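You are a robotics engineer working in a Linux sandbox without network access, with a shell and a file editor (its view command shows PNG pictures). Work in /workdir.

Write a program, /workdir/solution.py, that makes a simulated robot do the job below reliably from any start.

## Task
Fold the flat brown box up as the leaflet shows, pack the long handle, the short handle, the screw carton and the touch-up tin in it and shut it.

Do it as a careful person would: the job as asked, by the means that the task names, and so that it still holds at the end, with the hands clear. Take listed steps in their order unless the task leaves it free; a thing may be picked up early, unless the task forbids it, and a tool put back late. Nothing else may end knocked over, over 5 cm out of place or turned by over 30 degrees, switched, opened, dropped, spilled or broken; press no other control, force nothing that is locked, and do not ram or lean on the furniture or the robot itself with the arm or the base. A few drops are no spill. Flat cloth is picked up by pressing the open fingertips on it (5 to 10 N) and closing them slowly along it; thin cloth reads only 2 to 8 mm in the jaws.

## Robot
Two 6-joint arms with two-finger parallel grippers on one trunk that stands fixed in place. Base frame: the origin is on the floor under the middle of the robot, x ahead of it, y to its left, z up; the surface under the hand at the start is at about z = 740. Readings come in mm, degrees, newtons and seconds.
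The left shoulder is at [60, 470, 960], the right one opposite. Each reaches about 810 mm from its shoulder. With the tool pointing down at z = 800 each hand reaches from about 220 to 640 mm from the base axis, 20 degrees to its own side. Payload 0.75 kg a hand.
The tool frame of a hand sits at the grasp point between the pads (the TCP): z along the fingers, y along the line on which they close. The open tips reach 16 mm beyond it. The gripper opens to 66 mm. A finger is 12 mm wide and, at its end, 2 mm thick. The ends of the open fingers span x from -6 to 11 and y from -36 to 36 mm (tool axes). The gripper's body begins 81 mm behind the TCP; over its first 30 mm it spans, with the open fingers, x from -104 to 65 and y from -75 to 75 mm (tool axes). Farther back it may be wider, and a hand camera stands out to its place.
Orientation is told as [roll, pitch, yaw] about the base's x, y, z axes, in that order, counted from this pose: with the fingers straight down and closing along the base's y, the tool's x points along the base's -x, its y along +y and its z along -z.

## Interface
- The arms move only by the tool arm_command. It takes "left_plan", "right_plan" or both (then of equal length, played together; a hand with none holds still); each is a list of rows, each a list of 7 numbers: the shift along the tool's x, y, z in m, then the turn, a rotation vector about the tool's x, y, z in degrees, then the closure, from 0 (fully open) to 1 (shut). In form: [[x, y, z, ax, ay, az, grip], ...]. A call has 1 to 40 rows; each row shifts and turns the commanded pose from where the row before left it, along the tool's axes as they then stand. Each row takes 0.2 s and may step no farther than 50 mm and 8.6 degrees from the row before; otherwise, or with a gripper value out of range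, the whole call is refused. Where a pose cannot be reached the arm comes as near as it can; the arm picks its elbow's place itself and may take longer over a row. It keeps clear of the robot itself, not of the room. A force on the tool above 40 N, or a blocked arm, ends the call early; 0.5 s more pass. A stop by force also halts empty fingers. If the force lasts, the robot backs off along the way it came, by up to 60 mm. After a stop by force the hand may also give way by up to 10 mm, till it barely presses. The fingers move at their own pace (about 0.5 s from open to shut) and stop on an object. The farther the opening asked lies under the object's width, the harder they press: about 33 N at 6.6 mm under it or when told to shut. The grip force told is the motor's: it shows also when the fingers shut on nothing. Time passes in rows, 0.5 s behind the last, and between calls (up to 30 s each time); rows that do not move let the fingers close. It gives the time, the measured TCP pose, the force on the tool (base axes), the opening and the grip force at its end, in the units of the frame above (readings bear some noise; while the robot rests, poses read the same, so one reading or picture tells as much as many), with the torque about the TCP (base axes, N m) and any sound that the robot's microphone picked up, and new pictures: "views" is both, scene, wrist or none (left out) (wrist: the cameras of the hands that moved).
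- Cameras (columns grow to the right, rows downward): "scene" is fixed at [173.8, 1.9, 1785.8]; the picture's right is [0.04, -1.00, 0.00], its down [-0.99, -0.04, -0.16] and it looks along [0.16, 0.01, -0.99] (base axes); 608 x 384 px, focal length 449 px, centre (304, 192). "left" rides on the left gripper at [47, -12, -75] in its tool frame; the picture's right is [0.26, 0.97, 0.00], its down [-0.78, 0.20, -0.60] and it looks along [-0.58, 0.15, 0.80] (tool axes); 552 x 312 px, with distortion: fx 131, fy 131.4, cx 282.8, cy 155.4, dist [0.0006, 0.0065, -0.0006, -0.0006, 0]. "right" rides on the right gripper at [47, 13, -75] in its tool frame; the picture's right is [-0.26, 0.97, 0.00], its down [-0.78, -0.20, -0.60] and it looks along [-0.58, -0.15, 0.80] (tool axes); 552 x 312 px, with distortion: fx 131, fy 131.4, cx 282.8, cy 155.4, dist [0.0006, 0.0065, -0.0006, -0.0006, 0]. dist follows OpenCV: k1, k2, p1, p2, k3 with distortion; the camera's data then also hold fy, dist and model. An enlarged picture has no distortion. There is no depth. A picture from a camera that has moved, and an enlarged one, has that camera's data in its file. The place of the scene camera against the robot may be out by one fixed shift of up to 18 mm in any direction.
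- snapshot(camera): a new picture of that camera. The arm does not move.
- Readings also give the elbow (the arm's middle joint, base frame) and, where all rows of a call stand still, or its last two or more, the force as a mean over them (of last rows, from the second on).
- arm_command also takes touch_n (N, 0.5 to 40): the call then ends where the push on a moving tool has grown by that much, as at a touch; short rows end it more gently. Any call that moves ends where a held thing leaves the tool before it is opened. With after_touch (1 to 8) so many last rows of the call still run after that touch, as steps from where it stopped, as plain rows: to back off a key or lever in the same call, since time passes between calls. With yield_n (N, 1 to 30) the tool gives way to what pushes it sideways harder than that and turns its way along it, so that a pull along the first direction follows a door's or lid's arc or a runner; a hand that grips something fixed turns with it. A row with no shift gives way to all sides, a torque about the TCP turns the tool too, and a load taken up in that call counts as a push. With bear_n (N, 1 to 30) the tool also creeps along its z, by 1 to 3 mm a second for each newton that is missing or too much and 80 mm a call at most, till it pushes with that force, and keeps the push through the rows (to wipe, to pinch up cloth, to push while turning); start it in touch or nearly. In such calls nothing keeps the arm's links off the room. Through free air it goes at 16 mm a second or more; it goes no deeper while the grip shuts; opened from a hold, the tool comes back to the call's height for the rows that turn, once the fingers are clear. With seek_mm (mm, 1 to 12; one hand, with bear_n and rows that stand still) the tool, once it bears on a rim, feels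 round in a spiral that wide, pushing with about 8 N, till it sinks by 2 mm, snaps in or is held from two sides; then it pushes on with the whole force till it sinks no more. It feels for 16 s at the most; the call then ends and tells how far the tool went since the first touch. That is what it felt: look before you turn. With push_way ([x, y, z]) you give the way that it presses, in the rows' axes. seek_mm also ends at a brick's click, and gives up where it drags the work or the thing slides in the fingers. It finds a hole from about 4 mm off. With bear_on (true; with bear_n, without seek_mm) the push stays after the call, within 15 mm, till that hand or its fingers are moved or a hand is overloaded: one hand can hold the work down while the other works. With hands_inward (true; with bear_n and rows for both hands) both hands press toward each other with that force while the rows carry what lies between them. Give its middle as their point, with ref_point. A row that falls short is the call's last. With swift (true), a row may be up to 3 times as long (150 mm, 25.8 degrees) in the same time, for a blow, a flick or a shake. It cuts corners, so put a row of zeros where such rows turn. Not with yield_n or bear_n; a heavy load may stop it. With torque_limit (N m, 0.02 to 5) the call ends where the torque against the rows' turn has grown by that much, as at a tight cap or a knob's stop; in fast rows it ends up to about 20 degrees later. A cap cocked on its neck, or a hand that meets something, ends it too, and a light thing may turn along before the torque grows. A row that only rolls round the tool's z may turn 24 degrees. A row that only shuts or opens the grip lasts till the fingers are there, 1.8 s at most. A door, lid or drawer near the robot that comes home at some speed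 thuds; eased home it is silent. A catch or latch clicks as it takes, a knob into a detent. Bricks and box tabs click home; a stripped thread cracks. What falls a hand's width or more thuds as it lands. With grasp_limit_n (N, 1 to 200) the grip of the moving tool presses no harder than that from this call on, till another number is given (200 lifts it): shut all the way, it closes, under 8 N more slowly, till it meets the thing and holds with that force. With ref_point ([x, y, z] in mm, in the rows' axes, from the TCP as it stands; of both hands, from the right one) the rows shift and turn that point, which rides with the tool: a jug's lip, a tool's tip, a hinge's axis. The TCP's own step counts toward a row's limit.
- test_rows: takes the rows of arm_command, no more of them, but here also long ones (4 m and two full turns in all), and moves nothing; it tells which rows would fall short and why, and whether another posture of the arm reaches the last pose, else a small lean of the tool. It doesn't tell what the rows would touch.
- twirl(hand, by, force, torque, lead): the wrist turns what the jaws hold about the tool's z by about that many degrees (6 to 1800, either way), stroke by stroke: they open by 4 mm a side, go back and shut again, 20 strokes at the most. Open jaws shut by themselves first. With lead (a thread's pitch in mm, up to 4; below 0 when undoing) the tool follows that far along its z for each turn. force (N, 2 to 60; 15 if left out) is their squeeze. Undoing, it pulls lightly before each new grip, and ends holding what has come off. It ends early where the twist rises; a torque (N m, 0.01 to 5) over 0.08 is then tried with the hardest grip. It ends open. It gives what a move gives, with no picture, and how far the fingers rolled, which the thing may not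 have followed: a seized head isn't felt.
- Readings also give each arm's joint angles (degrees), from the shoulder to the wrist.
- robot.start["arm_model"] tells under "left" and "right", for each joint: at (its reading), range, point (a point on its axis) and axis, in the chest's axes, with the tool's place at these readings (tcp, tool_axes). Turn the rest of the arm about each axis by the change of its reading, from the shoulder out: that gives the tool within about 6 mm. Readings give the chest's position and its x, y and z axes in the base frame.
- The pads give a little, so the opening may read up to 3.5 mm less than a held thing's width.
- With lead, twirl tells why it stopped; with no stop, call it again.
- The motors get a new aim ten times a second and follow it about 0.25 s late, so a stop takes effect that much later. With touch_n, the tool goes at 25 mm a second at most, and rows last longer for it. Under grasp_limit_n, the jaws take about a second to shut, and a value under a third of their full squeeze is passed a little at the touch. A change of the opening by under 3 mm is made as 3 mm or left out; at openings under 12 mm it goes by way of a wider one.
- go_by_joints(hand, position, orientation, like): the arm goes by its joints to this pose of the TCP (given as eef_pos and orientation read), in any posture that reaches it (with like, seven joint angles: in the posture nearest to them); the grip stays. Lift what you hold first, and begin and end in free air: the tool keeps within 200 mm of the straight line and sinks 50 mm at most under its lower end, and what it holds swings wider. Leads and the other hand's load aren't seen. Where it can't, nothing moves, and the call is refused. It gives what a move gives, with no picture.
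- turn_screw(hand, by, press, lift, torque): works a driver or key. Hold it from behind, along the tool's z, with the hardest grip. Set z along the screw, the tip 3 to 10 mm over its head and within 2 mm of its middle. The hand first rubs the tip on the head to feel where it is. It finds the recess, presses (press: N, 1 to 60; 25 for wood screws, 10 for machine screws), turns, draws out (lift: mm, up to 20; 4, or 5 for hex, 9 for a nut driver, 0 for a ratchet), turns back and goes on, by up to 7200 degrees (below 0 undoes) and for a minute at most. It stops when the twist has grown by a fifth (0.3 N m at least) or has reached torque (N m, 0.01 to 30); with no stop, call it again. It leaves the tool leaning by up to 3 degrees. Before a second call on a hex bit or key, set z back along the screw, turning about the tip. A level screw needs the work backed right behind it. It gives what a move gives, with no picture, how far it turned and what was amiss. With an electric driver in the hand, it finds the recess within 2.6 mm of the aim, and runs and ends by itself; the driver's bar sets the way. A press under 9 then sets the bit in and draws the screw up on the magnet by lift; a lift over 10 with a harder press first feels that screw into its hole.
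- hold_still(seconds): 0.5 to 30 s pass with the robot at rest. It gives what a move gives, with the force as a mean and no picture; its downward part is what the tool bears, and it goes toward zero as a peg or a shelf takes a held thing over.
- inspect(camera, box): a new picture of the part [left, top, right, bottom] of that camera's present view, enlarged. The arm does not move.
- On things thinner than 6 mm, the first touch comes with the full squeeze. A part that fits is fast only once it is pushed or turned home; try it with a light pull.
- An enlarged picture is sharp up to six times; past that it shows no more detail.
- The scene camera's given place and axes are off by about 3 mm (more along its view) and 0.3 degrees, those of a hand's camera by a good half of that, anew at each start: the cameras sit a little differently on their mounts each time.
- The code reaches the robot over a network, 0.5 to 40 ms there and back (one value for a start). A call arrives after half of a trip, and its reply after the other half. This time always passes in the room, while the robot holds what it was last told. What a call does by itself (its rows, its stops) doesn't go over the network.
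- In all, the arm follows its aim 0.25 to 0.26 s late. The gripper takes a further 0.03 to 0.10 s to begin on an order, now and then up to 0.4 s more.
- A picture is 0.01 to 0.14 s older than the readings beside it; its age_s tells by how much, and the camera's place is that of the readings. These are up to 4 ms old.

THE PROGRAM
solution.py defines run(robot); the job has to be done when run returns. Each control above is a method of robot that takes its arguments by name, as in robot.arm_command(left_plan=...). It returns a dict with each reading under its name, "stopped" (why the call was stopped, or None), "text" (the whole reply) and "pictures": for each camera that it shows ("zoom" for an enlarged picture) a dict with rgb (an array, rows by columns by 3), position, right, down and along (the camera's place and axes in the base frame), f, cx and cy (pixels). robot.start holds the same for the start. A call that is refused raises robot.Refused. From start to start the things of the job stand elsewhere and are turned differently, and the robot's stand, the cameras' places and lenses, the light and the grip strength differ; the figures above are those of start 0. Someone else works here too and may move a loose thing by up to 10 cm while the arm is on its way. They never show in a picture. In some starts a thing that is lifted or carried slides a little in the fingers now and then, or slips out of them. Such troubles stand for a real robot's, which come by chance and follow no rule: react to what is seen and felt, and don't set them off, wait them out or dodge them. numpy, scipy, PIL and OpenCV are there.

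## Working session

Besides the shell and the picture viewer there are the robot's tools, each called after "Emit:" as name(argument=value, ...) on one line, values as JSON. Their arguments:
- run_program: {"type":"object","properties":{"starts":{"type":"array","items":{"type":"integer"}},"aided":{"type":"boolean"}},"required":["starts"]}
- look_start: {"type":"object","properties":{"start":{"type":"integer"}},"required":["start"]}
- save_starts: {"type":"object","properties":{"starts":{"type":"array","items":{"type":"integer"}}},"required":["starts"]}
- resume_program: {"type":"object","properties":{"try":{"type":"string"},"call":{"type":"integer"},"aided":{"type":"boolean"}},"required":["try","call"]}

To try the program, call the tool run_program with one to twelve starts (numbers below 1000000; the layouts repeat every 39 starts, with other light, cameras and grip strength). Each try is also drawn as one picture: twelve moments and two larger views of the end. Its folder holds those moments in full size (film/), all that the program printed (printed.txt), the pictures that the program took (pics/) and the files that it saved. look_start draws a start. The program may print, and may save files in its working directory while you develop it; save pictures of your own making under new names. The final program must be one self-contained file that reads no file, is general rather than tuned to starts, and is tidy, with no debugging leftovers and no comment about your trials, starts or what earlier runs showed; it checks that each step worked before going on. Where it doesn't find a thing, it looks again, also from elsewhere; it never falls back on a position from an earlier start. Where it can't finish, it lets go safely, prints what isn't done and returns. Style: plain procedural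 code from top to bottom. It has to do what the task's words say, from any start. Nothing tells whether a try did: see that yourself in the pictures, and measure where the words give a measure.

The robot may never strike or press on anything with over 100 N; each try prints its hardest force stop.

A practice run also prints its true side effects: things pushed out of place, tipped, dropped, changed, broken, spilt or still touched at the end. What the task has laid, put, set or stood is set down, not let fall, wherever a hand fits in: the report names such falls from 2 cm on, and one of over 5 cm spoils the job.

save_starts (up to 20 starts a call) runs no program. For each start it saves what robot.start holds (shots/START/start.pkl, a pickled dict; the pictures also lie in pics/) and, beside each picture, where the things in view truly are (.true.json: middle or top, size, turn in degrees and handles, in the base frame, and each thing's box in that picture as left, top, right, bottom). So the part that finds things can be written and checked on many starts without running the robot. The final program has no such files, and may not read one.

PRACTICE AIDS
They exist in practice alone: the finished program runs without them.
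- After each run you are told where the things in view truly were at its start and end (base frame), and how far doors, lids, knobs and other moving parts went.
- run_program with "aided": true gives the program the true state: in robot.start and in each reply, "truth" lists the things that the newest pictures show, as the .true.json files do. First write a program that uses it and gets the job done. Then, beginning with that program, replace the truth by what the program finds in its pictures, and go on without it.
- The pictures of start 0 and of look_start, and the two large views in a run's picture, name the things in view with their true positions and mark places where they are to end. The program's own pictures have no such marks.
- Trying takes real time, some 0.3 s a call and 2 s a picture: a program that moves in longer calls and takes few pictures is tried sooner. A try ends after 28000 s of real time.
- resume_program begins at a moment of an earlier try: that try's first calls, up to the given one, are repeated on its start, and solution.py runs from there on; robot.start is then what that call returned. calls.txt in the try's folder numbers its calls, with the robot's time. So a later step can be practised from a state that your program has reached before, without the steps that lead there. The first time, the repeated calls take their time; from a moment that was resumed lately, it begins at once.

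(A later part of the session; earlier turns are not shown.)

Emit:
run_program(starts=[87,92,99,101,103,107], aided=true)

```text
start 87: the program ran to its end; ended at 1051 s after 460 calls; force stops 0; side effects: none; picture: runs/079_start87/film.png
truly, at the start (base frame, mm): flat brown box middle [471.0, 275.0, 741.0], turned 35.0 degrees; long handle middle [373.0, -47.0, 748.0], turned -12.0 degrees; flat brown box inside top [470.0, 277.0, 743.0], turned 35.0 degrees; short handle middle [352.0, -220.0, 748.0], turned 117.0 degrees; screw carton middle [547.0, -28.0, 750.0], turned -130.0 degrees; touch-up tin middle [628.0, -207.0, 751.0], turned 72.0 degrees; flat brown box left side middle [369.0, 202.0, 741.0], turned to 0.0 degrees (shut 90.0, open 0.0); flat brown box left back ear middle [302.0, 296.0, 741.0], turned to 0.0 degrees (shut 90.0, open 0.0); flat brown box left front ear middle [437.0, 107.0, 741.0], turned to -0.0 degrees (shut 90.0, open 0.0); flat brown box back wall middle [404.0, 369.0, 741.0], turned to -0.0 degrees (shut 90.0, open 0.0); flat brown box front wall middle [539.0, 181.0, 741.0], turned to -0.0 degrees (shut 90.0, open 0.0); flat brown box wall top middle [554.0, 159.0, 741.0], turned to -0.0 degrees (shut 90.0, open 0.0); flat brown box inner wall middle [570.0, 137.0, 741.0], turned to -0.0 degrees (shut 90.0, open 0.0); flat brown box left lid wing middle [244.0, 395.0, 741.0], turned to 0.0 degrees (shut 90.0, open 0.0); flat brown box right side middle [574.0, 348.0, 741.0], turned to 0.0 degrees (shut 90.0, open 0.0); flat brown box lid middle [340.0, 459.0, 741.0], turned to -0.0 degrees (shut 90.0, open 0.0)
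truly, at the end (base frame, mm): flat brown box middle [427.0, -54.0, 741.0], turned -4.0 degrees; flat brown box inside top [428.0, -52.0, 743.0], turned -4.0 degrees; flat brown box wall top middle [421.0, -142.0, 790.0], turned to 87.9 degrees (shut 90.0, open 0.0); flat brown box front wall middle [421.0, -146.0, 766.0], turned to 89.4 degrees (shut 90.0, open 0.0); flat brown box inner wall middle [421.0, -138.0, 766.0], turned to 91.2 degrees (shut 90.0, open 0.0); flat brown box lid flap middle [421.0, -134.0, 768.0], turned to 87.2 degrees (shut 90.0, open 0.0); flat brown box right front ear middle [493.0, -148.0, 766.0], turned to 89.6 degrees (shut 90.0, open 0.0); flat brown box lid middle [428.0, -47.0, 789.0], turned to 92.6 degrees (shut 90.0, open 0.0); flat brown box left lid wing middle [332.0, -43.0, 770.0], turned to 93.2 degrees (shut 90.0, open 0.0); flat brown box right lid wing middle [522.0, -58.0, 770.0], turned to 97.8 degrees (shut 90.0, open 0.0); flat brown box left side middle [327.0, -46.0, 766.0], turned to 91.2 degrees (shut 90.0, open 0.0); flat brown box right side middle [529.0, -62.0, 766.0], turned to 89.6 degrees (shut 90.0, open 0.0); flat brown box back wall middle [434.0, 38.0, 766.0], turned to 88.1 degrees (shut 90.0, open 0.0); flat brown box left back ear middle [360.0, 37.0, 765.0], turned to 96.2 degrees (shut 90.0, open 0.0); flat brown box right back ear middle [508.0, 26.0, 766.0], turned to 94.8 degrees (shut 90.0, open 0.0); leaflet middle [801.0, 247.0, 873.0], turned -81.0 degrees
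truly, parts that move: flat brown box left side turns from 90 (shut) to 0 (open) degrees: 0 at the start, 0 to 147.8 on the way, 91.2 at the end; flat brown box left back ear turns from 90 (shut) to 0 (open) degrees: 0 at the start, -26.3 to 172 on the way, 96.2 at the end; flat brown box left front ear turns from 90 (shut) to 0 (open) degrees: -0 at the start, -26 to 155.8 on the way, 89.6 at the end; flat brown box back wall turns from 90 (shut) to 0 (open) degrees: -0 at the start, -4 to 90.7 on the way, 88.1 at the end; flat brown box front wall turns from 90 (shut) to 0 (open) degrees: -0 at the start, -0 to 92.4 on the way, 89.4 at the end; flat brown box wall top turns from 90 (shut) to 0 (open) degrees: -0 at the start, -0 to 97.5 on the way, 87.9 at the end; flat brown box inner wall turns from 90 (shut) to 0 (open) degrees: -0 at the start, -0 to 109.8 on the way, 91.2 at the end; flat brown box left lid wing turns from 90 (shut) to 0 (open) degrees: 0 at the start, 0 to 172 on the way, 93.2 at the end

start 92: the program ran to its end; ended at 987 s after 419 calls; force stops 0; side effects: none; picture: runs/079_start92/film.png
truly, at the start (base frame, mm): flat brown box middle [427.0, 132.0, 741.0], turned 13.0 degrees; long handle middle [391.0, -121.0, 748.0], turned -158.0 degrees; flat brown box inside top [427.0, 134.0, 743.0], turned 13.0 degrees; short handle middle [552.0, -302.0, 748.0], turned 86.0 degrees; screw carton middle [518.0, -125.0, 750.0], turned 33.0 degrees; touch-up tin middle [609.0, -47.0, 751.0], turned -70.0 degrees; flat brown box left side middle [305.0, 103.0, 741.0], turned to 0.0 degrees (shut 90.0, open 0.0); flat brown box left back ear middle [279.0, 215.0, 741.0], turned to 0.0 degrees (shut 90.0, open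 0.0); flat brown box back wall middle [401.0, 245.0, 741.0], turned to -0.0 degrees (shut 90.0, open 0.0); flat brown box left front ear middle [332.0, -11.0, 741.0], turned to -0.0 degrees (shut 90.0, open 0.0); flat brown box front wall middle [454.0, 20.0, 741.0], turned to -0.0 degrees (shut 90.0, open 0.0); flat brown box left lid wing middle [262.0, 329.0, 741.0], turned to 0.0 degrees (shut 90.0, open 0.0); flat brown box wall top middle [461.0, -7.0, 741.0], turned to -0.0 degrees (shut 90.0, open 0.0); flat brown box inner wall middle [467.0, -33.0, 741.0], turned to -0.0 degrees (shut 90.0, open 0.0); flat brown box lid middle [375.0, 353.0, 741.0], turned to 0.0 degrees (shut 90.0, open 0.0); flat brown box right side middle [550.0, 161.0, 741.0], turned to 0.0 degrees (shut 90.0, open 0.0)
truly, at the end (base frame, mm): flat brown box middle [419.0, -59.0, 741.0], turned -1.0 degrees; flat brown box inside top [419.0, -57.0, 743.0], turned -1.0 degrees; flat brown box wall top middle [417.0, -148.0, 790.0], turned to 83.5 degrees (shut 90.0, open 0.0); flat brown box front wall middle [417.0, -151.0, 766.0], turned to 89.4 degrees (shut 90.0, open 0.0); flat brown box inner wall middle [417.0, -144.0, 767.0], turned to 95.5 degrees (shut 90.0, open 0.0); flat brown box lid flap middle [417.0, -140.0, 764.0], turned to 86.4 degrees (shut 90.0, open 0.0); flat brown box lid middle [419.0, -53.0, 786.0], turned to 93.6 degrees (shut 90.0, open 0.0); flat brown box left lid wing middle [323.0, -53.0, 768.0], turned to 93.7 degrees (shut 90.0, open 0.0); flat brown box left side middle [318.0, -57.0, 766.0], turned to 91.5 degrees (shut 90.0, open 0.0); flat brown box right lid wing middle [514.0, -58.0, 768.0], turned to 97.8 degrees (shut 90.0, open 0.0);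 flat brown box right side middle [520.0, -62.0, 766.0], turned to 90.7 degrees (shut 90.0, open 0.0); flat brown box back wall middle [421.0, 33.0, 766.0], turned to 88.5 degrees (shut 90.0, open 0.0); flat brown box left back ear middle [347.0, 28.0, 765.0], turned to 96.4 degrees (shut 90.0, open 0.0); flat brown box right back ear middle [496.0, 25.0, 765.0], turned to 95.5 degrees (shut 90.0, open 0.0); leaflet middle [778.0, 153.0, 873.0], turned -85.0 degrees
truly, parts that move: flat brown box left side turns from 90 (shut) to 0 (open) degrees: 0 at the start, 0 to 147.3 on the way, 91.5 at the end; flat brown box left back ear turns from 90 (shut) to 0 (open) degrees: 0 at the start, -25.1 to 172 on the way, 96.4 at the end; flat brown box back wall turns from 90 (shut) to 0 (open) degrees: -0 at the start, -0.7 to 90.7 on the way, 88.5 at the end; flat brown box left front ear turns from 90 (shut) to 0 (open) degrees: -0 at the start, -24.8 to 156.3 on the way, 89.6 at the end; flat brown box front wall turns from 90 (shut) to 0 (open) degrees: -0 at the start, -0 to 92.9 on the way, 89.4 at the end; flat brown box left lid wing turns from 90 (shut) to 0 (open) degrees: 0 at the start, 0 to 172 on the way, 93.7 at the end; flat brown box wall top turns from 90 (shut) to 0 (open) degrees: -0 at the start, -0 to 88.6 on the way, 83.5 at the end; flat brown box inner wall turns from 90 (shut) to 0 (open) degrees: -0 at the start, -0 to 105.2 on the way, 95.5 at the end

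start 99: the program ran to its end; ended at 1052 s after 461 calls; force stops 0; side effects: none; picture: runs/079_start99/film.png
truly, at the start (base frame, mm): flat brown box middle [433.0, 96.0, 741.0], turned -2.0 degrees; long handle middle [468.0, -127.0, 748.0], turned 0.0 degrees; flat brown box inside top [433.0, 98.0, 743.0], turned -2.0 degrees; short handle middle [387.0, -237.0, 748.0], turned 69.0 degrees; screw carton middle [608.0, -85.0, 750.0], turned -164.0 degrees; touch-up tin middle [466.0, -256.0, 751.0], turned -13.0 degrees; flat brown box inner wall middle [427.0, -74.0, 741.0], turned to 0.0 degrees (shut 90.0, open 0.0); flat brown box wall top middle [428.0, -47.0, 741.0], turned to -0.0 degrees (shut 90.0, open 0.0); flat brown box left side middle [308.0, 101.0, 741.0], turned to 0.0 degrees (shut 90.0, open 0.0); flat brown box front wall middle [429.0, -20.0, 741.0], turned to -0.0 degrees (shut 90.0, open 0.0); flat brown box left front ear middle [303.0, -17.0, 741.0], turned to -0.0 degrees (shut 90.0, open 0.0); flat brown box left back ear middle [312.0, 216.0, 741.0], turned to 0.0 degrees (shut 90.0, open 0.0); flat brown box right front ear middle [554.0, -26.0, 741.0], turned to -0.0 degrees (shut 90.0, open 0.0); flat brown box back wall middle [438.0, 211.0, 741.0], turned to -0.0 degrees (shut 90.0, open 0.0); flat brown box left lid wing middle [326.0, 330.0, 741.0], turned to 0.0 degrees (shut 90.0, open 0.0); flat brown box right side middle [559.0, 91.0, 741.0], turned to 0.0 degrees (shut 90.0, open 0.0)
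truly, at the end (base frame, mm): flat brown box middle [424.0, -59.0, 741.0], turned -5.0 degrees; flat brown box inside top [424.0, -57.0, 743.0], turned -5.0 degrees; flat brown box wall top middle [417.0, -147.0, 790.0], turned to 85.7 degrees (shut 90.0, open 0.0); flat brown box front wall middle [417.0, -151.0, 766.0], turned to 89.4 degrees (shut 90.0, open 0.0); flat brown box lid flap middle [418.0, -139.0, 769.0], turned to 87.6 degrees (shut 90.0, open 0.0); flat brown box inner wall middle [417.0, -144.0, 766.0], turned to 93.5 degrees (shut 90.0, open 0.0); flat brown box lid middle [425.0, -53.0, 789.0], turned to 92.1 degrees (shut 90.0, open 0.0); flat brown box right lid wing middle [519.0, -64.0, 771.0], turned to 97.8 degrees (shut 90.0, open 0.0); flat brown box left lid wing middle [329.0, -48.0, 770.0], turned to 92.8 degrees (shut 90.0, open 0.0); flat brown box right side middle [526.0, -68.0, 766.0], turned to 89.6 degrees (shut 90.0, open 0.0); flat brown box left side middle [324.0, -51.0, 766.0], turned to 91.3 degrees (shut 90.0, open 0.0); flat brown box back wall middle [432.0, 33.0, 766.0], turned to 88.1 degrees (shut 90.0, open 0.0); flat brown box left back ear middle [357.0, 32.0, 765.0], turned to 96.5 degrees (shut 90.0, open 0.0); flat brown box right back ear middle [506.0, 20.0, 766.0], turned to 95.0 degrees (shut 90.0, open 0.0); leaflet middle [805.0, 102.0, 873.0], turned -94.0 degrees
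truly, parts that move: flat brown box inner wall turns from 90 (shut) to 0 (open) degrees: 0 at the start, 0 to 100.3 on the way, 93.5 at the end; flat brown box wall top turns from 90 (shut) to 0 (open) degrees: -0 at the start, -0 to 92.8 on the way, 85.7 at the end; flat brown box left side turns from 90 (shut) to 0 (open) degrees: 0 at the start, 0 to 148.6 on the way, 91.3 at the end; flat brown box front wall turns from 90 (shut) to 0 (open) degrees: -0 at the start, -0 to 92.8 on the way, 89.4 at the end; flat brown box left front ear turns from 90 (shut) to 0 (open) degrees: -0 at the start, -28 to 154.9 on the way, 89.6 at the end; flat brown box left back ear turns from 90 (shut) to 0 (open) degrees: 0 at the start, -28.2 to 172 on the way, 96.5 at the end; flat brown box right front ear turns from 90 (shut) to 0 (open) degrees: -0 at the start, -23.1 to 152.1 on the way, 89.6 at the end; flat brown box back wall turns from 90 (shut) to 0 (open) degrees: -0 at the start, -4.7 to 90.8 on the way, 88.1 at the end

start 101: the program ran to its end; ended at 991 s after 416 calls; force stops 0; side effects: none; picture: runs/079_start101/film.png
truly, at the start (base frame, mm): flat brown box middle [442.0, 151.0, 741.0], turned -22.0 degrees; long handle middle [467.0, -86.0, 748.0], turned -171.0 degrees; flat brown box inside top [442.0, 152.0, 743.0], turned -22.0 degrees; short handle middle [529.0, -191.0, 748.0], turned -172.0 degrees; screw carton middle [611.0, -114.0, 750.0], turned 158.0 degrees; touch-up tin middle [436.0, -319.0, 751.0], turned -120.0 degrees; flat brown box left front ear middle [281.0, 89.0, 741.0], turned to -0.0 degrees (shut 90.0, open 0.0); flat brown box front wall middle [398.0, 43.0, 741.0], turned to -0.0 degrees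 (shut 90.0, open 0.0); flat brown box wall top middle [388.0, 18.0, 741.0], turned to -0.0 degrees (shut 90.0, open 0.0); flat brown box left side middle [325.0, 198.0, 741.0], turned to 0.0 degrees (shut 90.0, open 0.0); flat brown box inner wall middle [378.0, -7.0, 741.0], turned to 0.0 degrees (shut 90.0, open 0.0); flat brown box right front ear middle [514.0, -5.0, 741.0], turned to -0.0 degrees (shut 90.0, open 0.0); flat brown box left back ear middle [369.0, 304.0, 741.0], turned to 0.0 degrees (shut 90.0, open 0.0); flat brown box back wall middle [485.0, 258.0, 741.0], turned to -0.0 degrees (shut 90.0, open 0.0); flat brown box right side middle [558.0, 103.0, 741.0], turned to 0.0 degrees (shut 90.0, open 0.0); flat brown box right back ear middle [601.0, 210.0, 741.0], turned to 0.0 degrees (shut 90.0, open 0.0)
truly, at the end (base frame, mm): flat brown box middle [431.0, -59.0, 741.0], turned -4.0 degrees; flat brown box inside top [431.0, -57.0, 743.0], turned -4.0 degrees; flat brown box wall top middle [425.0, -147.0, 790.0], turned to 87.3 degrees (shut 90.0, open 0.0); flat brown box front wall middle [425.0, -151.0, 766.0], turned to 89.4 degrees (shut 90.0, open 0.0); flat brown box lid flap middle [425.0, -139.0, 768.0], turned to 87.3 degrees (shut 90.0, open 0.0); flat brown box inner wall middle [425.0, -143.0, 766.0], turned to 91.8 degrees (shut 90.0, open 0.0); flat brown box lid middle [432.0, -52.0, 789.0], turned to 92.5 degrees (shut 90.0, open 0.0); flat brown box left lid wing middle [336.0, -49.0, 770.0], turned to 94.1 degrees (shut 90.0, open 0.0); flat brown box left side middle [330.0, -52.0, 766.0], turned to 91.5 degrees (shut 90.0, open 0.0); flat brown box right lid wing middle [526.0, -62.0, 770.0], turned to 97.4 degrees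 (shut 90.0, open 0.0); flat brown box right side middle [532.0, -66.0, 766.0], turned to 89.6 degrees (shut 90.0, open 0.0); flat brown box back wall middle [438.0, 33.0, 766.0], turned to 88.0 degrees (shut 90.0, open 0.0); flat brown box left back ear middle [363.0, 31.0, 765.0], turned to 96.5 degrees (shut 90.0, open 0.0); flat brown box right back ear middle [512.0, 22.0, 766.0], turned to 94.2 degrees (shut 90.0, open 0.0); leaflet middle [772.0, 228.0, 873.0], turned -99.0 degrees
truly, parts that move: flat brown box left front ear turns from 90 (shut) to 0 (open) degrees: -0 at the start, -25.1 to 159 on the way, 89.6 at the end; flat brown box front wall turns from 90 (shut) to 0 (open) degrees: -0 at the start, -0 to 92.5 on the way, 89.4 at the end; flat brown box wall top turns from 90 (shut) to 0 (open) degrees: -0 at the start, -0 to 97.9 on the way, 87.3 at the end; flat brown box left side turns from 90 (shut) to 0 (open) degrees: 0 at the start, 0 to 147.4 on the way, 91.5 at the end; flat brown box inner wall turns from 90 (shut) to 0 (open) degrees: 0 at the start, 0 to 109.2 on the way, 91.8 at the end; flat brown box right front ear turns from 90 (shut) to 0 (open) degrees: -0 at the start, -28.7 to 143.9 on the way, 89.6 at the end; flat brown box left back ear turns from 90 (shut) to 0 (open) degrees: 0 at the start, -25.3 to 172 on the way, 96.5 at the end; flat brown box back wall turns from 90 (shut) to 0 (open) degrees: -0 at the start, -0.7 to 90.8 on the way, 88 at the end

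start 103: the program ran to its end; ended at 922 s after 400 calls; force stops 2, the hardest at 42 N; side effects: none; picture: runs/079_start103/film.png
truly, at the start (base frame, mm): flat brown box middle [417.0, 227.0, 741.0], turned -16.0 degrees; long handle middle [321.0, -147.0, 748.0], turned 75.0 degrees; flat brown box inside top [417.0, 229.0, 743.0], turned -16.0 degrees; short handle middle [445.0, -88.0, 748.0], turned -141.0 degrees; screw carton middle [577.0, -134.0, 750.0], turned -175.0 degrees; touch-up tin middle [428.0, -287.0, 751.0], turned 18.0 degrees; flat brown box front wall middle [385.0, 115.0, 741.0], turned to -0.0 degrees (shut 90.0, open 0.0); flat brown box wall top middle [378.0, 89.0, 741.0], turned to -0.0 degrees (shut 90.0, open 0.0); flat brown box left side middle [296.0, 261.0, 741.0], turned to 0.0 degrees (shut 90.0, open 0.0); flat brown box left front ear middle [264.0, 148.0, 741.0], turned to -0.0 degrees (shut 90.0, open 0.0); flat brown box inner wall middle [371.0, 63.0, 741.0], turned to 0.0 degrees (shut 90.0, open 0.0); flat brown box right side middle [537.0, 193.0, 741.0], turned to 0.0 degrees (shut 90.0, open 0.0); flat brown box right front ear middle [506.0, 80.0, 741.0], turned to -0.0 degrees (shut 90.0, open 0.0); flat brown box back wall middle [448.0, 338.0, 741.0], turned to -0.0 degrees (shut 90.0, open 0.0); flat brown box left back ear middle [327.0, 372.0, 741.0], turned to 0.0 degrees (shut 90.0, open 0.0); flat brown box right back ear middle [568.0, 304.0, 741.0], turned to 0.0 degrees (shut 90.0, open 0.0)
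truly, at the end (base frame, mm): flat brown box middle [391.0, 30.0, 741.0], turned 4.0 degrees; long handle middle [410.0, -221.0, 748.0], turned -180.0 degrees; flat brown box inside top [391.0, 32.0, 743.0], turned 4.0 degrees; short handle middle [280.0, -254.0, 748.0], turned -90.0 degrees; screw carton middle [352.0, -291.0, 750.0], turned 0.0 degrees; touch-up tin middle [428.0, -287.0, 751.0], turned 18.0 degrees; flat brown box inner wall middle [399.0, -94.0, 807.0], turned to 47.3 degrees (shut 90.0, open 0.0); flat brown box wall top middle [399.0, -94.0, 781.0], turned to -1.8 degrees (shut 90.0, open 0.0); flat brown box front wall middle [398.0, -77.0, 760.0], turned to 50.4 degrees (shut 90.0, open 0.0); flat brown box lid middle [377.0, 256.0, 747.0], turned to -0.9 degrees (shut 90.0, open 0.0); flat brown box left front ear middle [319.0, -64.0, 771.0], turned to 88.4 degrees (shut 90.0, open 0.0); flat brown box right lid wing middle [492.0, 266.0, 748.0], turned to 1.2 degrees (shut 90.0, open 0.0); flat brown box lid flap middle [370.0, 361.0, 751.0], turned to 0.4 degrees (shut 90.0, open 0.0); flat brown box right back ear middle [465.0, 127.0, 770.0], turned to 81.7 degrees (shut 90.0, open 0.0); flat brown box back wall middle [384.0, 145.0, 743.0], turned to 3.1 degrees (shut 90.0, open 0.0); flat brown box left lid wing middle [261.0, 251.0, 748.0], turned to 1.1 degrees (shut 90.0, open 0.0)
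truly, parts that move: flat brown box front wall turns from 90 (shut) to 0 (open) degrees: -0 at the start, -0 to 94.4 on the way, 50.4 at the end; flat brown box wall top turns from 90 (shut) to 0 (open) degrees: -0 at the start, -13.4 to 57.7 on the way, -1.8 at the end; flat brown box left side turns from 90 (shut) to 0 (open) degrees: 0 at the start, 0 to 147.9 on the way, 77.7 at the end; flat brown box left front ear turns from 90 (shut) to 0 (open) degrees: -0 at the start, -26.5 to 155 on the way, 88.4 at the end; flat brown box inner wall turns from 90 (shut) to 0 (open) degrees: 0 at the start, 0 to 108 on the way, 47.3 at the end; flat brown box right side turns from 90 (shut) to 0 (open) degrees: 0 at the start, 0 to 145.7 on the way, 79.3 at the end; flat brown box right front ear turns from 90 (shut) to 0 (open) degrees: -0 at the start, -20.5 to 149.7 on the way, 82.2 at the end; flat brown box back wall turns from 90 (shut) to 0 (open) degrees: -0 at the start, -0 to 18.2 on the way, 3.1 at the end

start 107: the program ran to its end; ended at 1301 s after 606 calls; force stops 2, the hardest at 44 N; side effects: none; picture: runs/079_start107/film.png
truly, at the start (base frame, mm): flat brown box middle [333.0, 310.0, 741.0], turned -17.0 degrees; long handle middle [246.0, -39.0, 748.0], turned -84.0 degrees; flat brown box inside top [334.0, 312.0, 743.0], turned -17.0 degrees; short handle middle [522.0, -10.0, 748.0], turned 49.0 degrees; screw carton middle [363.0, -202.0, 750.0], turned -46.0 degrees; touch-up tin middle [405.0, 20.0, 751.0], turned -82.0 degrees; flat brown box right side middle [454.0, 274.0, 741.0], turned to 0.0 degrees (shut 90.0, open 0.0); flat brown box right back ear middle [487.0, 384.0, 741.0], turned to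 0.0 degrees (shut 90.0, open 0.0); leaflet middle [669.0, 285.0, 873.0], turned -89.0 degrees; flat brown box back wall middle [367.0, 421.0, 741.0], turned to -0.0 degrees (shut 90.0, open 0.0); flat brown box right front ear middle [419.0, 161.0, 741.0], turned to -0.0 degrees (shut 90.0, open 0.0); flat brown box right lid wing middle [511.0, 496.0, 741.0], turned to 0.0 degrees (shut 90.0, open 0.0); flat brown box front wall middle [300.0, 199.0, 741.0], turned to -0.0 degrees (shut 90.0, open 0.0); flat brown box inner wall middle [284.0, 147.0, 741.0], turned to 0.0 degrees (shut 90.0, open 0.0); flat brown box lid middle [399.0, 527.0, 741.0], turned to 0.0 degrees (shut 90.0, open 0.0); flat brown box wall top middle [292.0, 173.0, 741.0], turned to -0.0 degrees (shut 90.0, open 0.0)
truly, at the end (base frame, mm): flat brown box middle [395.0, -59.0, 741.0], turned -1.0 degrees; flat brown box inside top [395.0, -57.0, 743.0], turned -1.0 degrees; flat brown box wall top middle [393.0, -147.0, 790.0], turned to 82.7 degrees (shut 90.0, open 0.0); flat brown box front wall middle [393.0, -150.0, 766.0], turned to 89.5 degrees (shut 90.0, open 0.0); flat brown box lid flap middle [393.0, -139.0, 770.0], turned to 87.7 degrees (shut 90.0, open 0.0); flat brown box inner wall middle [393.0, -143.0, 767.0], turned to 96.4 degrees (shut 90.0, open 0.0); flat brown box lid middle [396.0, -52.0, 789.0], turned to 92.1 degrees (shut 90.0, open 0.0); flat brown box right lid wing middle [490.0, -58.0, 771.0], turned to 97.8 degrees (shut 90.0, open 0.0); flat brown box right side middle [497.0, -61.0, 766.0], turned to 89.6 degrees (shut 90.0, open 0.0); flat brown box left lid wing middle [300.0, -53.0, 771.0], turned to 93.1 degrees (shut 90.0, open 0.0); flat brown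 box left side middle [295.0, -56.0, 766.0], turned to 91.4 degrees (shut 90.0, open 0.0); leaflet middle [669.0, 285.0, 873.0], turned -89.0 degrees; flat brown box back wall middle [398.0, 34.0, 766.0], turned to 88.0 degrees (shut 90.0, open 0.0); packed carton middle [715.0, -202.0, 890.0], turned -95.0 degrees; flat brown box left back ear middle [324.0, 29.0, 765.0], turned to 96.0 degrees (shut 90.0, open 0.0); flat brown box right back ear middle [472.0, 26.0, 766.0], turned to 94.5 degrees (shut 90.0, open 0.0)
truly, parts that move: flat brown box right side turns from 90 (shut) to 0 (open) degrees: 0 at the start, 0 to 147.2 on the way, 89.6 at the end; flat brown box right back ear turns from 90 (shut) to 0 (open) degrees: 0 at the start, -28.8 to 172 on the way, 94.5 at the end; flat brown box back wall turns from 90 (shut) to 0 (open) degrees: -0 at the start, -4.6 to 90.7 on the way, 88 at the end; flat brown box right front ear turns from 90 (shut) to 0 (open) degrees: -0 at the start, -28.8 to 147.2 on the way, 89.6 at the end; flat brown box right lid wing turns from 90 (shut) to 0 (open) degrees: 0 at the start, 0 to 172 on the way, 97.8 at the end; flat brown box front wall turns from 90 (shut) to 0 (open) degrees: -0 at the start, -0 to 96.4 on the way, 89.5 at the end; flat brown box inner wall turns from 90 (shut) to 0 (open) degrees: 0 at the start, 0 to 110.7 on the way, 96.4 at the end; flat brown box lid turns from 90 (shut) to 0 (open) degrees: 0 at the start, -2.1 to 92.1 on the way, 92.1 at the end
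```

```bash
cd /workdir; python3 dev/sum.py 079
```

```text
== 079_start87
  blank[475.0 267.2 35.5] 0.97; 27:cal True err[-2.2 -0.4 0.7]; 32:survey long [375 -46]err[2 1 2] short[356 -219]err[4 1 -0] screw[547 -24]err[0 4 4] touch[630 -203]err[2 4 0] edge280; 36: long [2 2 1]; 45: short[3 0 0]; 54: screw[2 2 1]; 63:move_part ; 
  #! 66 slide_blank  L[54 237 20]e[61 241 0]F[-5 4 14]g0 R[-87 -117 19]e[232 91 -1]F[8 11 13]g0  right hand out of reach, approached as far as the arm can: row 1 (row 1: joint 2 at its end (1 is at the shoulder); short by 6.0 mm and
  
  #! slide_blank: a pose was out of reach
  81:slide_blan @469,273,36; 89:slide_blan @436,53,4; blank[435.8 53.5 4.5] 1.00; 112:cal True err[-3.7 1.5 0.6]; 116:seen_from_ ; 124:slide_blan @416,32,0; 132:crease_nea nS16/22; 146:fold_over nS84/86@422,38,-2; 154:slide_blan @388,29,-1; 162:crease_sid fS25/33; 176:fold_over fS84/85@393,31,-2; 186:fold_ear nfe86/88; 196:fold_ear ffe83/86; 206:fold_ear nbe87/88; 216:fold_ear fbe83/85; 224:crease_fro F21/23; 246:roll_front F89/89 T90/80 I89/100@398,32,-2; 253:seat_front @398,32,-2; 261:pinch_back nbe97/93; 269:pinch_back fbe96/101; 275:carry_tray @414,-49,-0; 283:crease_sid nW20/22; 297:fold_over nW98/100@416,-51,-1; 305:crease_sid fW21/23; 319:fold_over fW98/101@424,-52,-3; 326:seat_front @424,-51,-3; 338:fold_flap P67/68; 345:seat_front @427,-50,-3; 350:survey long [-1 4 0] short[-0 2 1] screw[-1 3 2] touch[-1 4 0] edge276; 354: long [0 3 0]; 
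  #! 357 move_part  l[-37 330 241]e[-0 1 3]F[1 1 -0]g66 R[52 -163 60]e[55 -72 -38]F[1 1 -0]g0  stopped in row 13 (right hand): the held thing left the tool
  
  #! Moving the long handle: stopped in row 13 (right hand): the held thing left the tool
  368:move_part ; 373:survey long [0 4 1] short[-0 2 1] screw[-1 3 3] touch[-2 4 0] edge276; 377: long [1 4 0]; 387:move_part ; 391: short[-2 -0 1]; 401:move_part ; 405: screw[0 0 1]; 414:move_part ; 418: touch[-0 4 0]; 427:move_part ; 432:survey edge276; 442:crease_lid B1/22 L-1/0; 460:tuck_flap B88/88 L93/90 P87/88@427,-53,-4; 
  #! The box is folded, packed and shut.
 
== 079_start92
  blank[427.0 141.5 13.4] 0.99; 27:cal True err[0.4 1.3 0.4]; 32:survey long [393 -118]err[2 3 1] short[555 -297]err[3 5 0] screw[523 -121]err[5 4 6] touch[611 -43]err[2 4 0] edge282; 36: long [2 2 1]; 45: screw[4 3 1]; 54: touch[3 3 0]; 63:move_part ; 71:slide_blan @420,40,2; blank[419.8 40.8 1.8] 1.00; 94:cal True err[-0.2 2.6 0.1]; 98:seen_from_ ; 106:crease_nea nS16/21; 120:fold_over nS84/86@422,48,-0; 128:slide_blan @390,32,0; 136:crease_sid fS25/26; 150:fold_over fS83/84@396,34,-1; 160:fold_ear nfe86/86; 170:fold_ear ffe81/81; 180:fold_ear nbe87/88; 190:fold_ear fbe83/86; 198:crease_fro F21/22; 
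  #! 208 roll_front  L[-18 45 21]e[-0 0 0]F[-1 1 4]g0 R[63 -80 47]e[4 -0 10]F[-6 -5 3]g24 nS=89 nfe=90 T=72 I=69 fS=89 ffe=90 stopped in row 6 (right hand): the held thing left the tool
  224:roll_front F89/89 T87/80 I92/100@396,35,-1; 231:seat_front @397,36,-0; 239:pinch_back nbe97/93 fbe82/89; 247:pinch_back fbe96/97; 253:carry_tray @418,-50,-0; 261:crease_sid nW19/20; 275:fold_over nW98/96@423,-44,-1; 283:crease_sid fW19/31; 297:fold_over fW98/100@434,-49,-3; 304:seat_front @433,-50,-4; 310:carry_tray @418,-52,-0; 322:fold_flap P67/66; 329:seat_front @421,-54,-0; 334:survey long [2 6 1] short[1 5 0] screw[4 4 1] touch[2 5 0] edge280; 338: long [1 4 0]; 347:move_part ; 351: short[3 5 0]; 360:move_part ; 364: screw[3 2 1]; 373:move_part ; 377: touch[4 2 0]; 386:move_part ; 391:survey edge280; 401:crease_lid B1/12 L-1/12; 419:tuck_flap B88/88 L94/90 P86/88@421,-57,-2; 
  #! The box is folded, packed and shut.
 
== 079_start99
  blank[423.0 106.2 -2.2] 1.00; 27:cal True err[-6.5 1.7 0.3]; 32:survey long [465 -123]err[-3 4 0] short[385 -231]err[-2 6 0] screw[603 -79]err[-5 6 -2] touch[465 -250]err[-1 6 0] edge276; 36: long [-3 2 0]; 
  #! 39 move_part  l[-112 281 243]e[-0 -1 -1]F[3 -2 2]g66 R[13 -303 61]e[39 99 -0]F[1 2 1]g0  stopped in row 21 (right hand): the held thing left the tool
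  
  #! Moving the long handle: stopped in row 21 (right hand): the held thing left the tool
  50:move_part ; 55:survey long [-1 8 0] short[-2 6 1] screw[-5 7 -2] touch[-3 7 0] edge276; 59: long [-2 3 0]; 68: short[-1 2 0]; 77: screw[-5 5 2]; 87:move_part ; 95:slide_blan @411,34,0; blank[411.0 34.0 0.1] 1.00; 118:cal True err[-6.5 3.5 0.5]; 122:seen_from_ ; 130:crease_nea nS16/24; 144:fold_over nS84/86@414,40,-1; 152:slide_blan @392,32,-0; 160:crease_sid fS26/26; 174:fold_over fS84/81@407,36,-0; 184:fold_ear nfe85/89; 194:fold_ear ffe84/86; 204:fold_ear nbe85/88; 214:fold_ear fbe83/87; 222:crease_fro F21/24; 
  #! 232 roll_front  L[-15 46 20]e[2 2 -1]F[-1 2 6]g0 R[62 -80 44]e[3 0 7]F[-10 -10 0]g26 I=57 T=84 nS=89 F=89 nfe=90 ffe=90 fS=89 stopped in row 6 (right hand): the held thing left the tool
  247:roll_front F90/88 T80/80 I99/100@411,36,-0; 254:seat_front T90/82@411,36,-0; 262:pinch_back nbe97/93; 270:pinch_back fbe96/93; 276:carry_tray @408,-48,0; 284:crease_sid nW18/21; 298:fold_over nW98/100@409,-48,-1; 306:crease_sid fW22/22; 320:fold_over nW95/97 fW98/99@417,-50,-4; 327:seat_front T88/81@417,-50,-4; 339:fold_flap P67/67; 346:seat_front @419,-50,-4; 351:survey long [0 7 0] short[-1 7 1] screw[-0 6 0] touch[-1 8 0] edge277; 355: long [-1 4 0]; 364:move_part ; 368: short[-2 4 0]; 
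  #! 372 move_part  l[-30 330 246]e[2 -0 8]F[6 -1 2]g66 R[-23 -107 96]e[1 -122 -2]F[3 2 0]g0  stopped in row 9 (right hand): the held thing left the tool
  
  #! Moving the short handle: stopped in row 9 (right hand): the held thing left the tool
  383:move_part ; 388:survey short[0 5 2] screw[-1 6 1] touch[-2 8 0] edge276; 392: short[-1 4 0]; 401:move_part ; 405: screw[-1 2 0]; 415:move_part ; 419: touch[-0 5 0]; 428:move_part ; 433:survey edge277; 443:crease_lid B0/22 L-1/0; 461:tuck_flap B88/88 L92/90 P88/88@419,-56,-4; 
  #! The box is folded, packed and shut.
 
== 079_start101
  blank[430.8 150.5 -22.2] 1.00; 27:cal True err[-1.5 0.7 0.3]; 32:survey long [467 -83]err[-0 3 0] short[530 -188]err[1 3 0] screw[609 -109]err[-2 5 2] touch[436 -318]err[0 2 0] edge279; 36: long [-0 2 0]; 45: short[0 0 0]; 55: screw[-0 0 0]; 64:move_part ; 72:slide_blan @416,44,-5; blank[415.2 44.2 -5.4] 1.00; 95:cal True err[-4.4 1.8 0.3]; 99:seen_from_ ; 107:crease_nea nS10/13; 121:fold_over nS84/88@416,46,-7; 129:slide_blan @390,30,-2; 137:crease_sid fS25/26; 151:fold_over fS84/84@394,32,-2; 161:fold_ear nfe87/88; 171:fold_ear ffe79/82; 181:fold_ear nbe86/88; 191:fold_ear fbe84/88; 199:crease_fro F20/27; 
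  #! 209 roll_front  L[-15 45 21]e[2 0 1]F[1 1 3]g0 R[57 -81 46]e[-2 -1 9]F[-7 -6 1]g24 nfe=92 F=90 T=96 I=44 ffe=90 stopped in row 6 (right hand): the held thing left the tool
  227:roll_front F89/90 T90/83 I89/100@394,29,-2; 234:seat_front @394,29,-2; 242:pinch_back nbe97/93; 250:pinch_back fbe97/93; 256:carry_tray @416,-49,-0; 264:crease_sid nW21/21; 278:fold_over nW98/98@416,-51,-1; 286:crease_sid fW20/22; 300:fold_over fW98/99@426,-50,-3; 307:seat_front @426,-49,-3; 319:fold_flap P67/67; 326:seat_front T89/82@428,-50,-3; 331:survey long [-3 2 0] short[-2 4 2] screw[-2 4 1] touch[-3 3 0] edge276; 335: long [-3 0 0]; 344:move_part ; 348: short[-2 2 0]; 357:move_part ; 361: screw[-2 1 0]; 370:move_part ; 374: touch[-2 2 0]; 383:move_part ; 388:survey edge276; 398:crease_lid B2/22 L-1/0; 416:tuck_flap B88/92 L92/91 P87/88 fW97/90@429,-56,-4; 
  #! The box is folded, packed and shut.
 
== 079_start103
  blank[406.5 238.0 -15.6] 1.00; 27:cal True err[1.8 -1.9 -0.3]; 32:survey long [322 -146]err[1 1 0] short[448 -87]err[3 1 3] screw[579 -133]err[2 1 -3] touch[430 -288]err[2 -1 0] edge235; 36: long [0 -0 0]; 45: short[0 -1 -0]; 54: screw[1 -2 0]; 64:move_part ; 72:slide_blan @397,51,-4; blank[396.2 50.5 -4.3] 1.00; 95:cal True err[-2.3 -0.8 -0.3]; 99:seen_from_ ; 107:crease_nea nS16/16; 121:fold_over nS84/88@397,55,-6; 129:crease_sid fS25/19; 143:fold_over fS83/85@410,57,-5; 151:slide_blan @389,32,0; 161:fold_ear nfe86/83; 171:fold_ear ffe82/74; 181:fold_ear nbe87/88; 191:fold_ear fbe82/87; 199:crease_fro F21/24; 
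  #! 212 roll_front  l[-16 46 21]e[1 1 0]F[-2 1 4]g0 R[58 -69 66]e[-1 19 36]F[3 3 2]g38 F=91 T=41 nfe=93 I=60 ffe=93 stopped in row 5 (right hand): the force on the tool passed its limit at 40 N
  
  #! roll_front: stopped in row 5 (right hand): the force on the tool passed its limit at 40 N
  227:roll_front F53/58 T30/12 I39/54@387,65,3; 
  #! 240 roll_front  l[-16 47 21]e[2 2 0]F[-2 2 4]g0 R[62 -83 35]e[-0 5 5]F[-5 -8 2]g5 F=90 T=-3 nfe=90 I=21 fS=76 stopped in row 4 (right hand): the held thing left the tool
  259:roll_front F50/54 T7/33 I34/2@393,66,4 sure0.84; 267:slide_blan @390,35,1; 
  #! 284 roll_front  L[-78 -83 69]e[-2 2 -2]F[0 -2 2]g0 R[62 -71 67]e[3 17 37]F[-4 -4 -1]g0 nS=88 nfe=107 stopped in row 7 (right hand): the force on the tool passed its limit at 42 N
  
  #! roll_front: stopped in row 7 (right hand): the force on the tool passed its limit at 42 N
  299:roll_front F51/52 T14/38 I46/20@395,62,2; 
  #! 312 roll_front  l[-17 46 21]e[1 2 0]F[-3 1 5]g0 R[63 -88 35]e[1 2 4]F[13 15 5]g6 F=84 T=-6 nfe=89 I=19 fS=80 ffe=88 stopped in row 40 (right hand): the held thing left the tool
  331:roll_front F50/54 T4/26 I31/3@404,58,4 sure0.86; 339:slide_blan @391,36,1; 366:roll_front T13/4 I42/48@395,24,2; 
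  #! 381 roll_front  l[-18 45 21]e[-1 1 -0]F[-1 0 4]g0 R[61 -91 32]e[2 -3 2]F[-3 -2 4]g10 F=78 T=-7 nfe=88 I=24 fS=81 ffe=87 stopped in row 13 (right hand): the held thing left the tool
  400:roll_front T-2/0 I47/0@391,22,3 sure0.79; 
  #! Stopped: the front wall stays at 63 degrees. Not done: rolling the front wall over, folding the wings up, folding the flap up, packing the parts, shutting the lid.
 
== 079_start107
  blank[342.5 328.2 -16.5] 0.99; 27:cal True err[3.1 4.3 0.1]; 32:survey long [250 -31]err[4 8 0] short[525 -1]err[3 9 0] screw[367 -194]err[4 8 0] touch[409 28]err[4 8 0] edge194; 48: long [3 4 0]; 57: short[4 7 0]; 66: screw[6 5 -1]; 75: touch[4 5 0]; 
  #! Moving the touch-up tin: the jaws did not close on the touch-up tin
  85:move_part ; 90:survey long [8 9 0] short[6 9 0] screw[5 10 1] touch[3 8 0] edge193; 94: touch[4 6 0]; 103:move_part ; 112:slide_blan @374,66,-8; 120:slide_blan @386,30,-1; blank[385.8 31.0 -1.4] 1.00; 143:cal True err[5.2 2.8 -0.3]; 147:seen_from_ ; 155:crease_nea nS16/19; 169:fold_over nS84/82@392,33,-3; 177:slide_blan @390,32,-1; 185:crease_sid fS26/26; 193:slide_blan @388,29,0; 207:fold_over fS84/86@396,31,0; 217:fold_ear nfe88/88; 227:fold_ear ffe81/88; 237:fold_ear nbe85/88; 247:fold_ear fbe82/87; 255:crease_fro F20/19; 
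  #! 270 roll_front  L[-75 -83 69]e[1 2 -1]F[-2 4 4]g0 R[61 -69 67]e[2 19 37]F[-2 -2 1]g0 fS=91 ffe=131 I=17 T=77 nS=91 stopped in row 7 (right hand): the force on the tool passed its limit at 41 N
  
  #! roll_front: stopped in row 7 (right hand): the force on the tool passed its limit at 41 N
  285:roll_front F55/54 T41/38 I14/19@399,67,3; 293:slide_blan @390,32,1; 
  #! 299 roll_front  L[-17 46 20]e[0 2 -1]F[-3 2 5]g0 R[61 -84 36]e[2 -4 -1]F[-3 -5 -2]g24 T=30 stopped in row 6 (right hand): the held thing left the tool
  320:roll_front T27/2 I10/38@390,41,1 sure0.86; 
  #! 341 roll_front  L[-77 -84 68]e[-1 1 -3]F[-2 4 2]g0 R[62 -73 66]e[3 15 36]F[1 1 -0]g0 ffe=98 I=18 stopped in row 8 (right hand): the force on the tool passed its limit at 44 N
  
  #! roll_front: stopped in row 8 (right hand): the force on the tool passed its limit at 44 N
  356:roll_front T52/34 I14/33@394,60,4; 
  #! 365 roll_front  l[-16 48 20]e[2 4 -1]F[-2 0 4]g0 R[64 -98 37]e[3 -4 8]F[0 0 4]g25 ffe=83 F=58 I=8 T=16 nfe=86 stopped in row 24 (right hand): the held thing left the tool
  
  #! 367 roll_front  L[-65 -54 99]e[11 31 23]F[-5 9 1]g0 r[62 -83 42]e[-0 5 12]F[-2 -1 15]g5  left hand out of reach, approached as far as the arm can: row 17 (row 17: the arm would meet the other arm; short by 3.0 mm and 0.0 degree
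  
  #! roll_front: a pose was out of reach
  
  #! 370 let_go  L[-65 -55 99]e[1 -1 -30]F[-4 8 1]g0 r[59 -86 27]e[-3 -3 -16]F[-10 -12 3]g25  left hand out of reach, approached as far as the arm can: row 1 (row 1: the arm would meet the other arm; short by 23.0 mm and 1.0 degrees
  
  #! While letting go: a pose was out of reach
  
  #! 372 let_go  L[-65 -54 98]e[-0 1 -30]F[0 -0 0]g0 r[57 -90 43]e[-2 -4 -14]F[11 13 -4]g25  left hand out of reach, approached as far as the arm can: row 1 (row 1: the arm would meet the other arm; short by 13.0 mm and 1.0 degrees)
  
  #! While letting go: a pose was out of reach
  
  #! 375 let_go  l[-65 -55 140]e[0 -1 1]F[1 1 -5]g0 R[58 -88 87]e[1 2 -26]F[2 2 -6]g25  right hand out of reach, approached as far as the arm can: row 1 (row 1: the arm would meet the other arm; short by 5.0 mm and 1.0 degrees)
  
  #! While letting go: a pose was out of reach
  382:roll_front T3/0 I15/16@404,75,5 sure0.86; 390:slide_blan @391,30,1; 
  #! 399 roll_front  L[-17 47 20]e[0 2 -1]F[-3 2 4]g0 R[59 -80 43]e[0 -2 1]F[-4 -4 1]g32 ffe=91 F=89 I=72 T=64 nfe=91 stopped in row 6 (right hand): the held thing left the tool
  
  #! 401 roll_front  L[-17 46 20]e[0 2 -1]F[-2 1 4]g0 R[60 -82 38]e[1 -2 1]F[-4 -5 -0]g26 ffe=89 I=85 T=66 nfe=89 stopped in row 6 (right hand): the held thing left the tool
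  416:roll_front F89/90 T84/80 I96/100@392,32,1; 423:seat_front @393,33,2; 431:pinch_back nbe97/93; 439:pinch_back fbe96/101; 445:carry_tray @386,-46,0; 453:crease_sid nW21/25; 467:fold_over nW98/99@389,-50,0; 475:crease_sid fW22/13; 489:fold_over fW98/103@398,-52,-2; 496:seat_front @398,-52,-1; 508:fold_flap P67/64; 515:seat_front @402,-52,-2; 520:survey long [6 7 0] short[5 6 0] screw[4 8 0] touch[6 10 0] edge193; 524: long [7 4 0]; 534:move_part ; 538: short[6 4 -0]; 547:move_part ; 551: screw[4 3 -0]; 560:move_part ; 564: touch[7 2 0]; 573:move_part ; 578:survey edge194; 588:crease_lid B0/22 L-1/0; 606:tuck_flap B88/93 L92/87 P88/88@400,-52,-2; 
  #! The box is folded, packed and shut.
 
```

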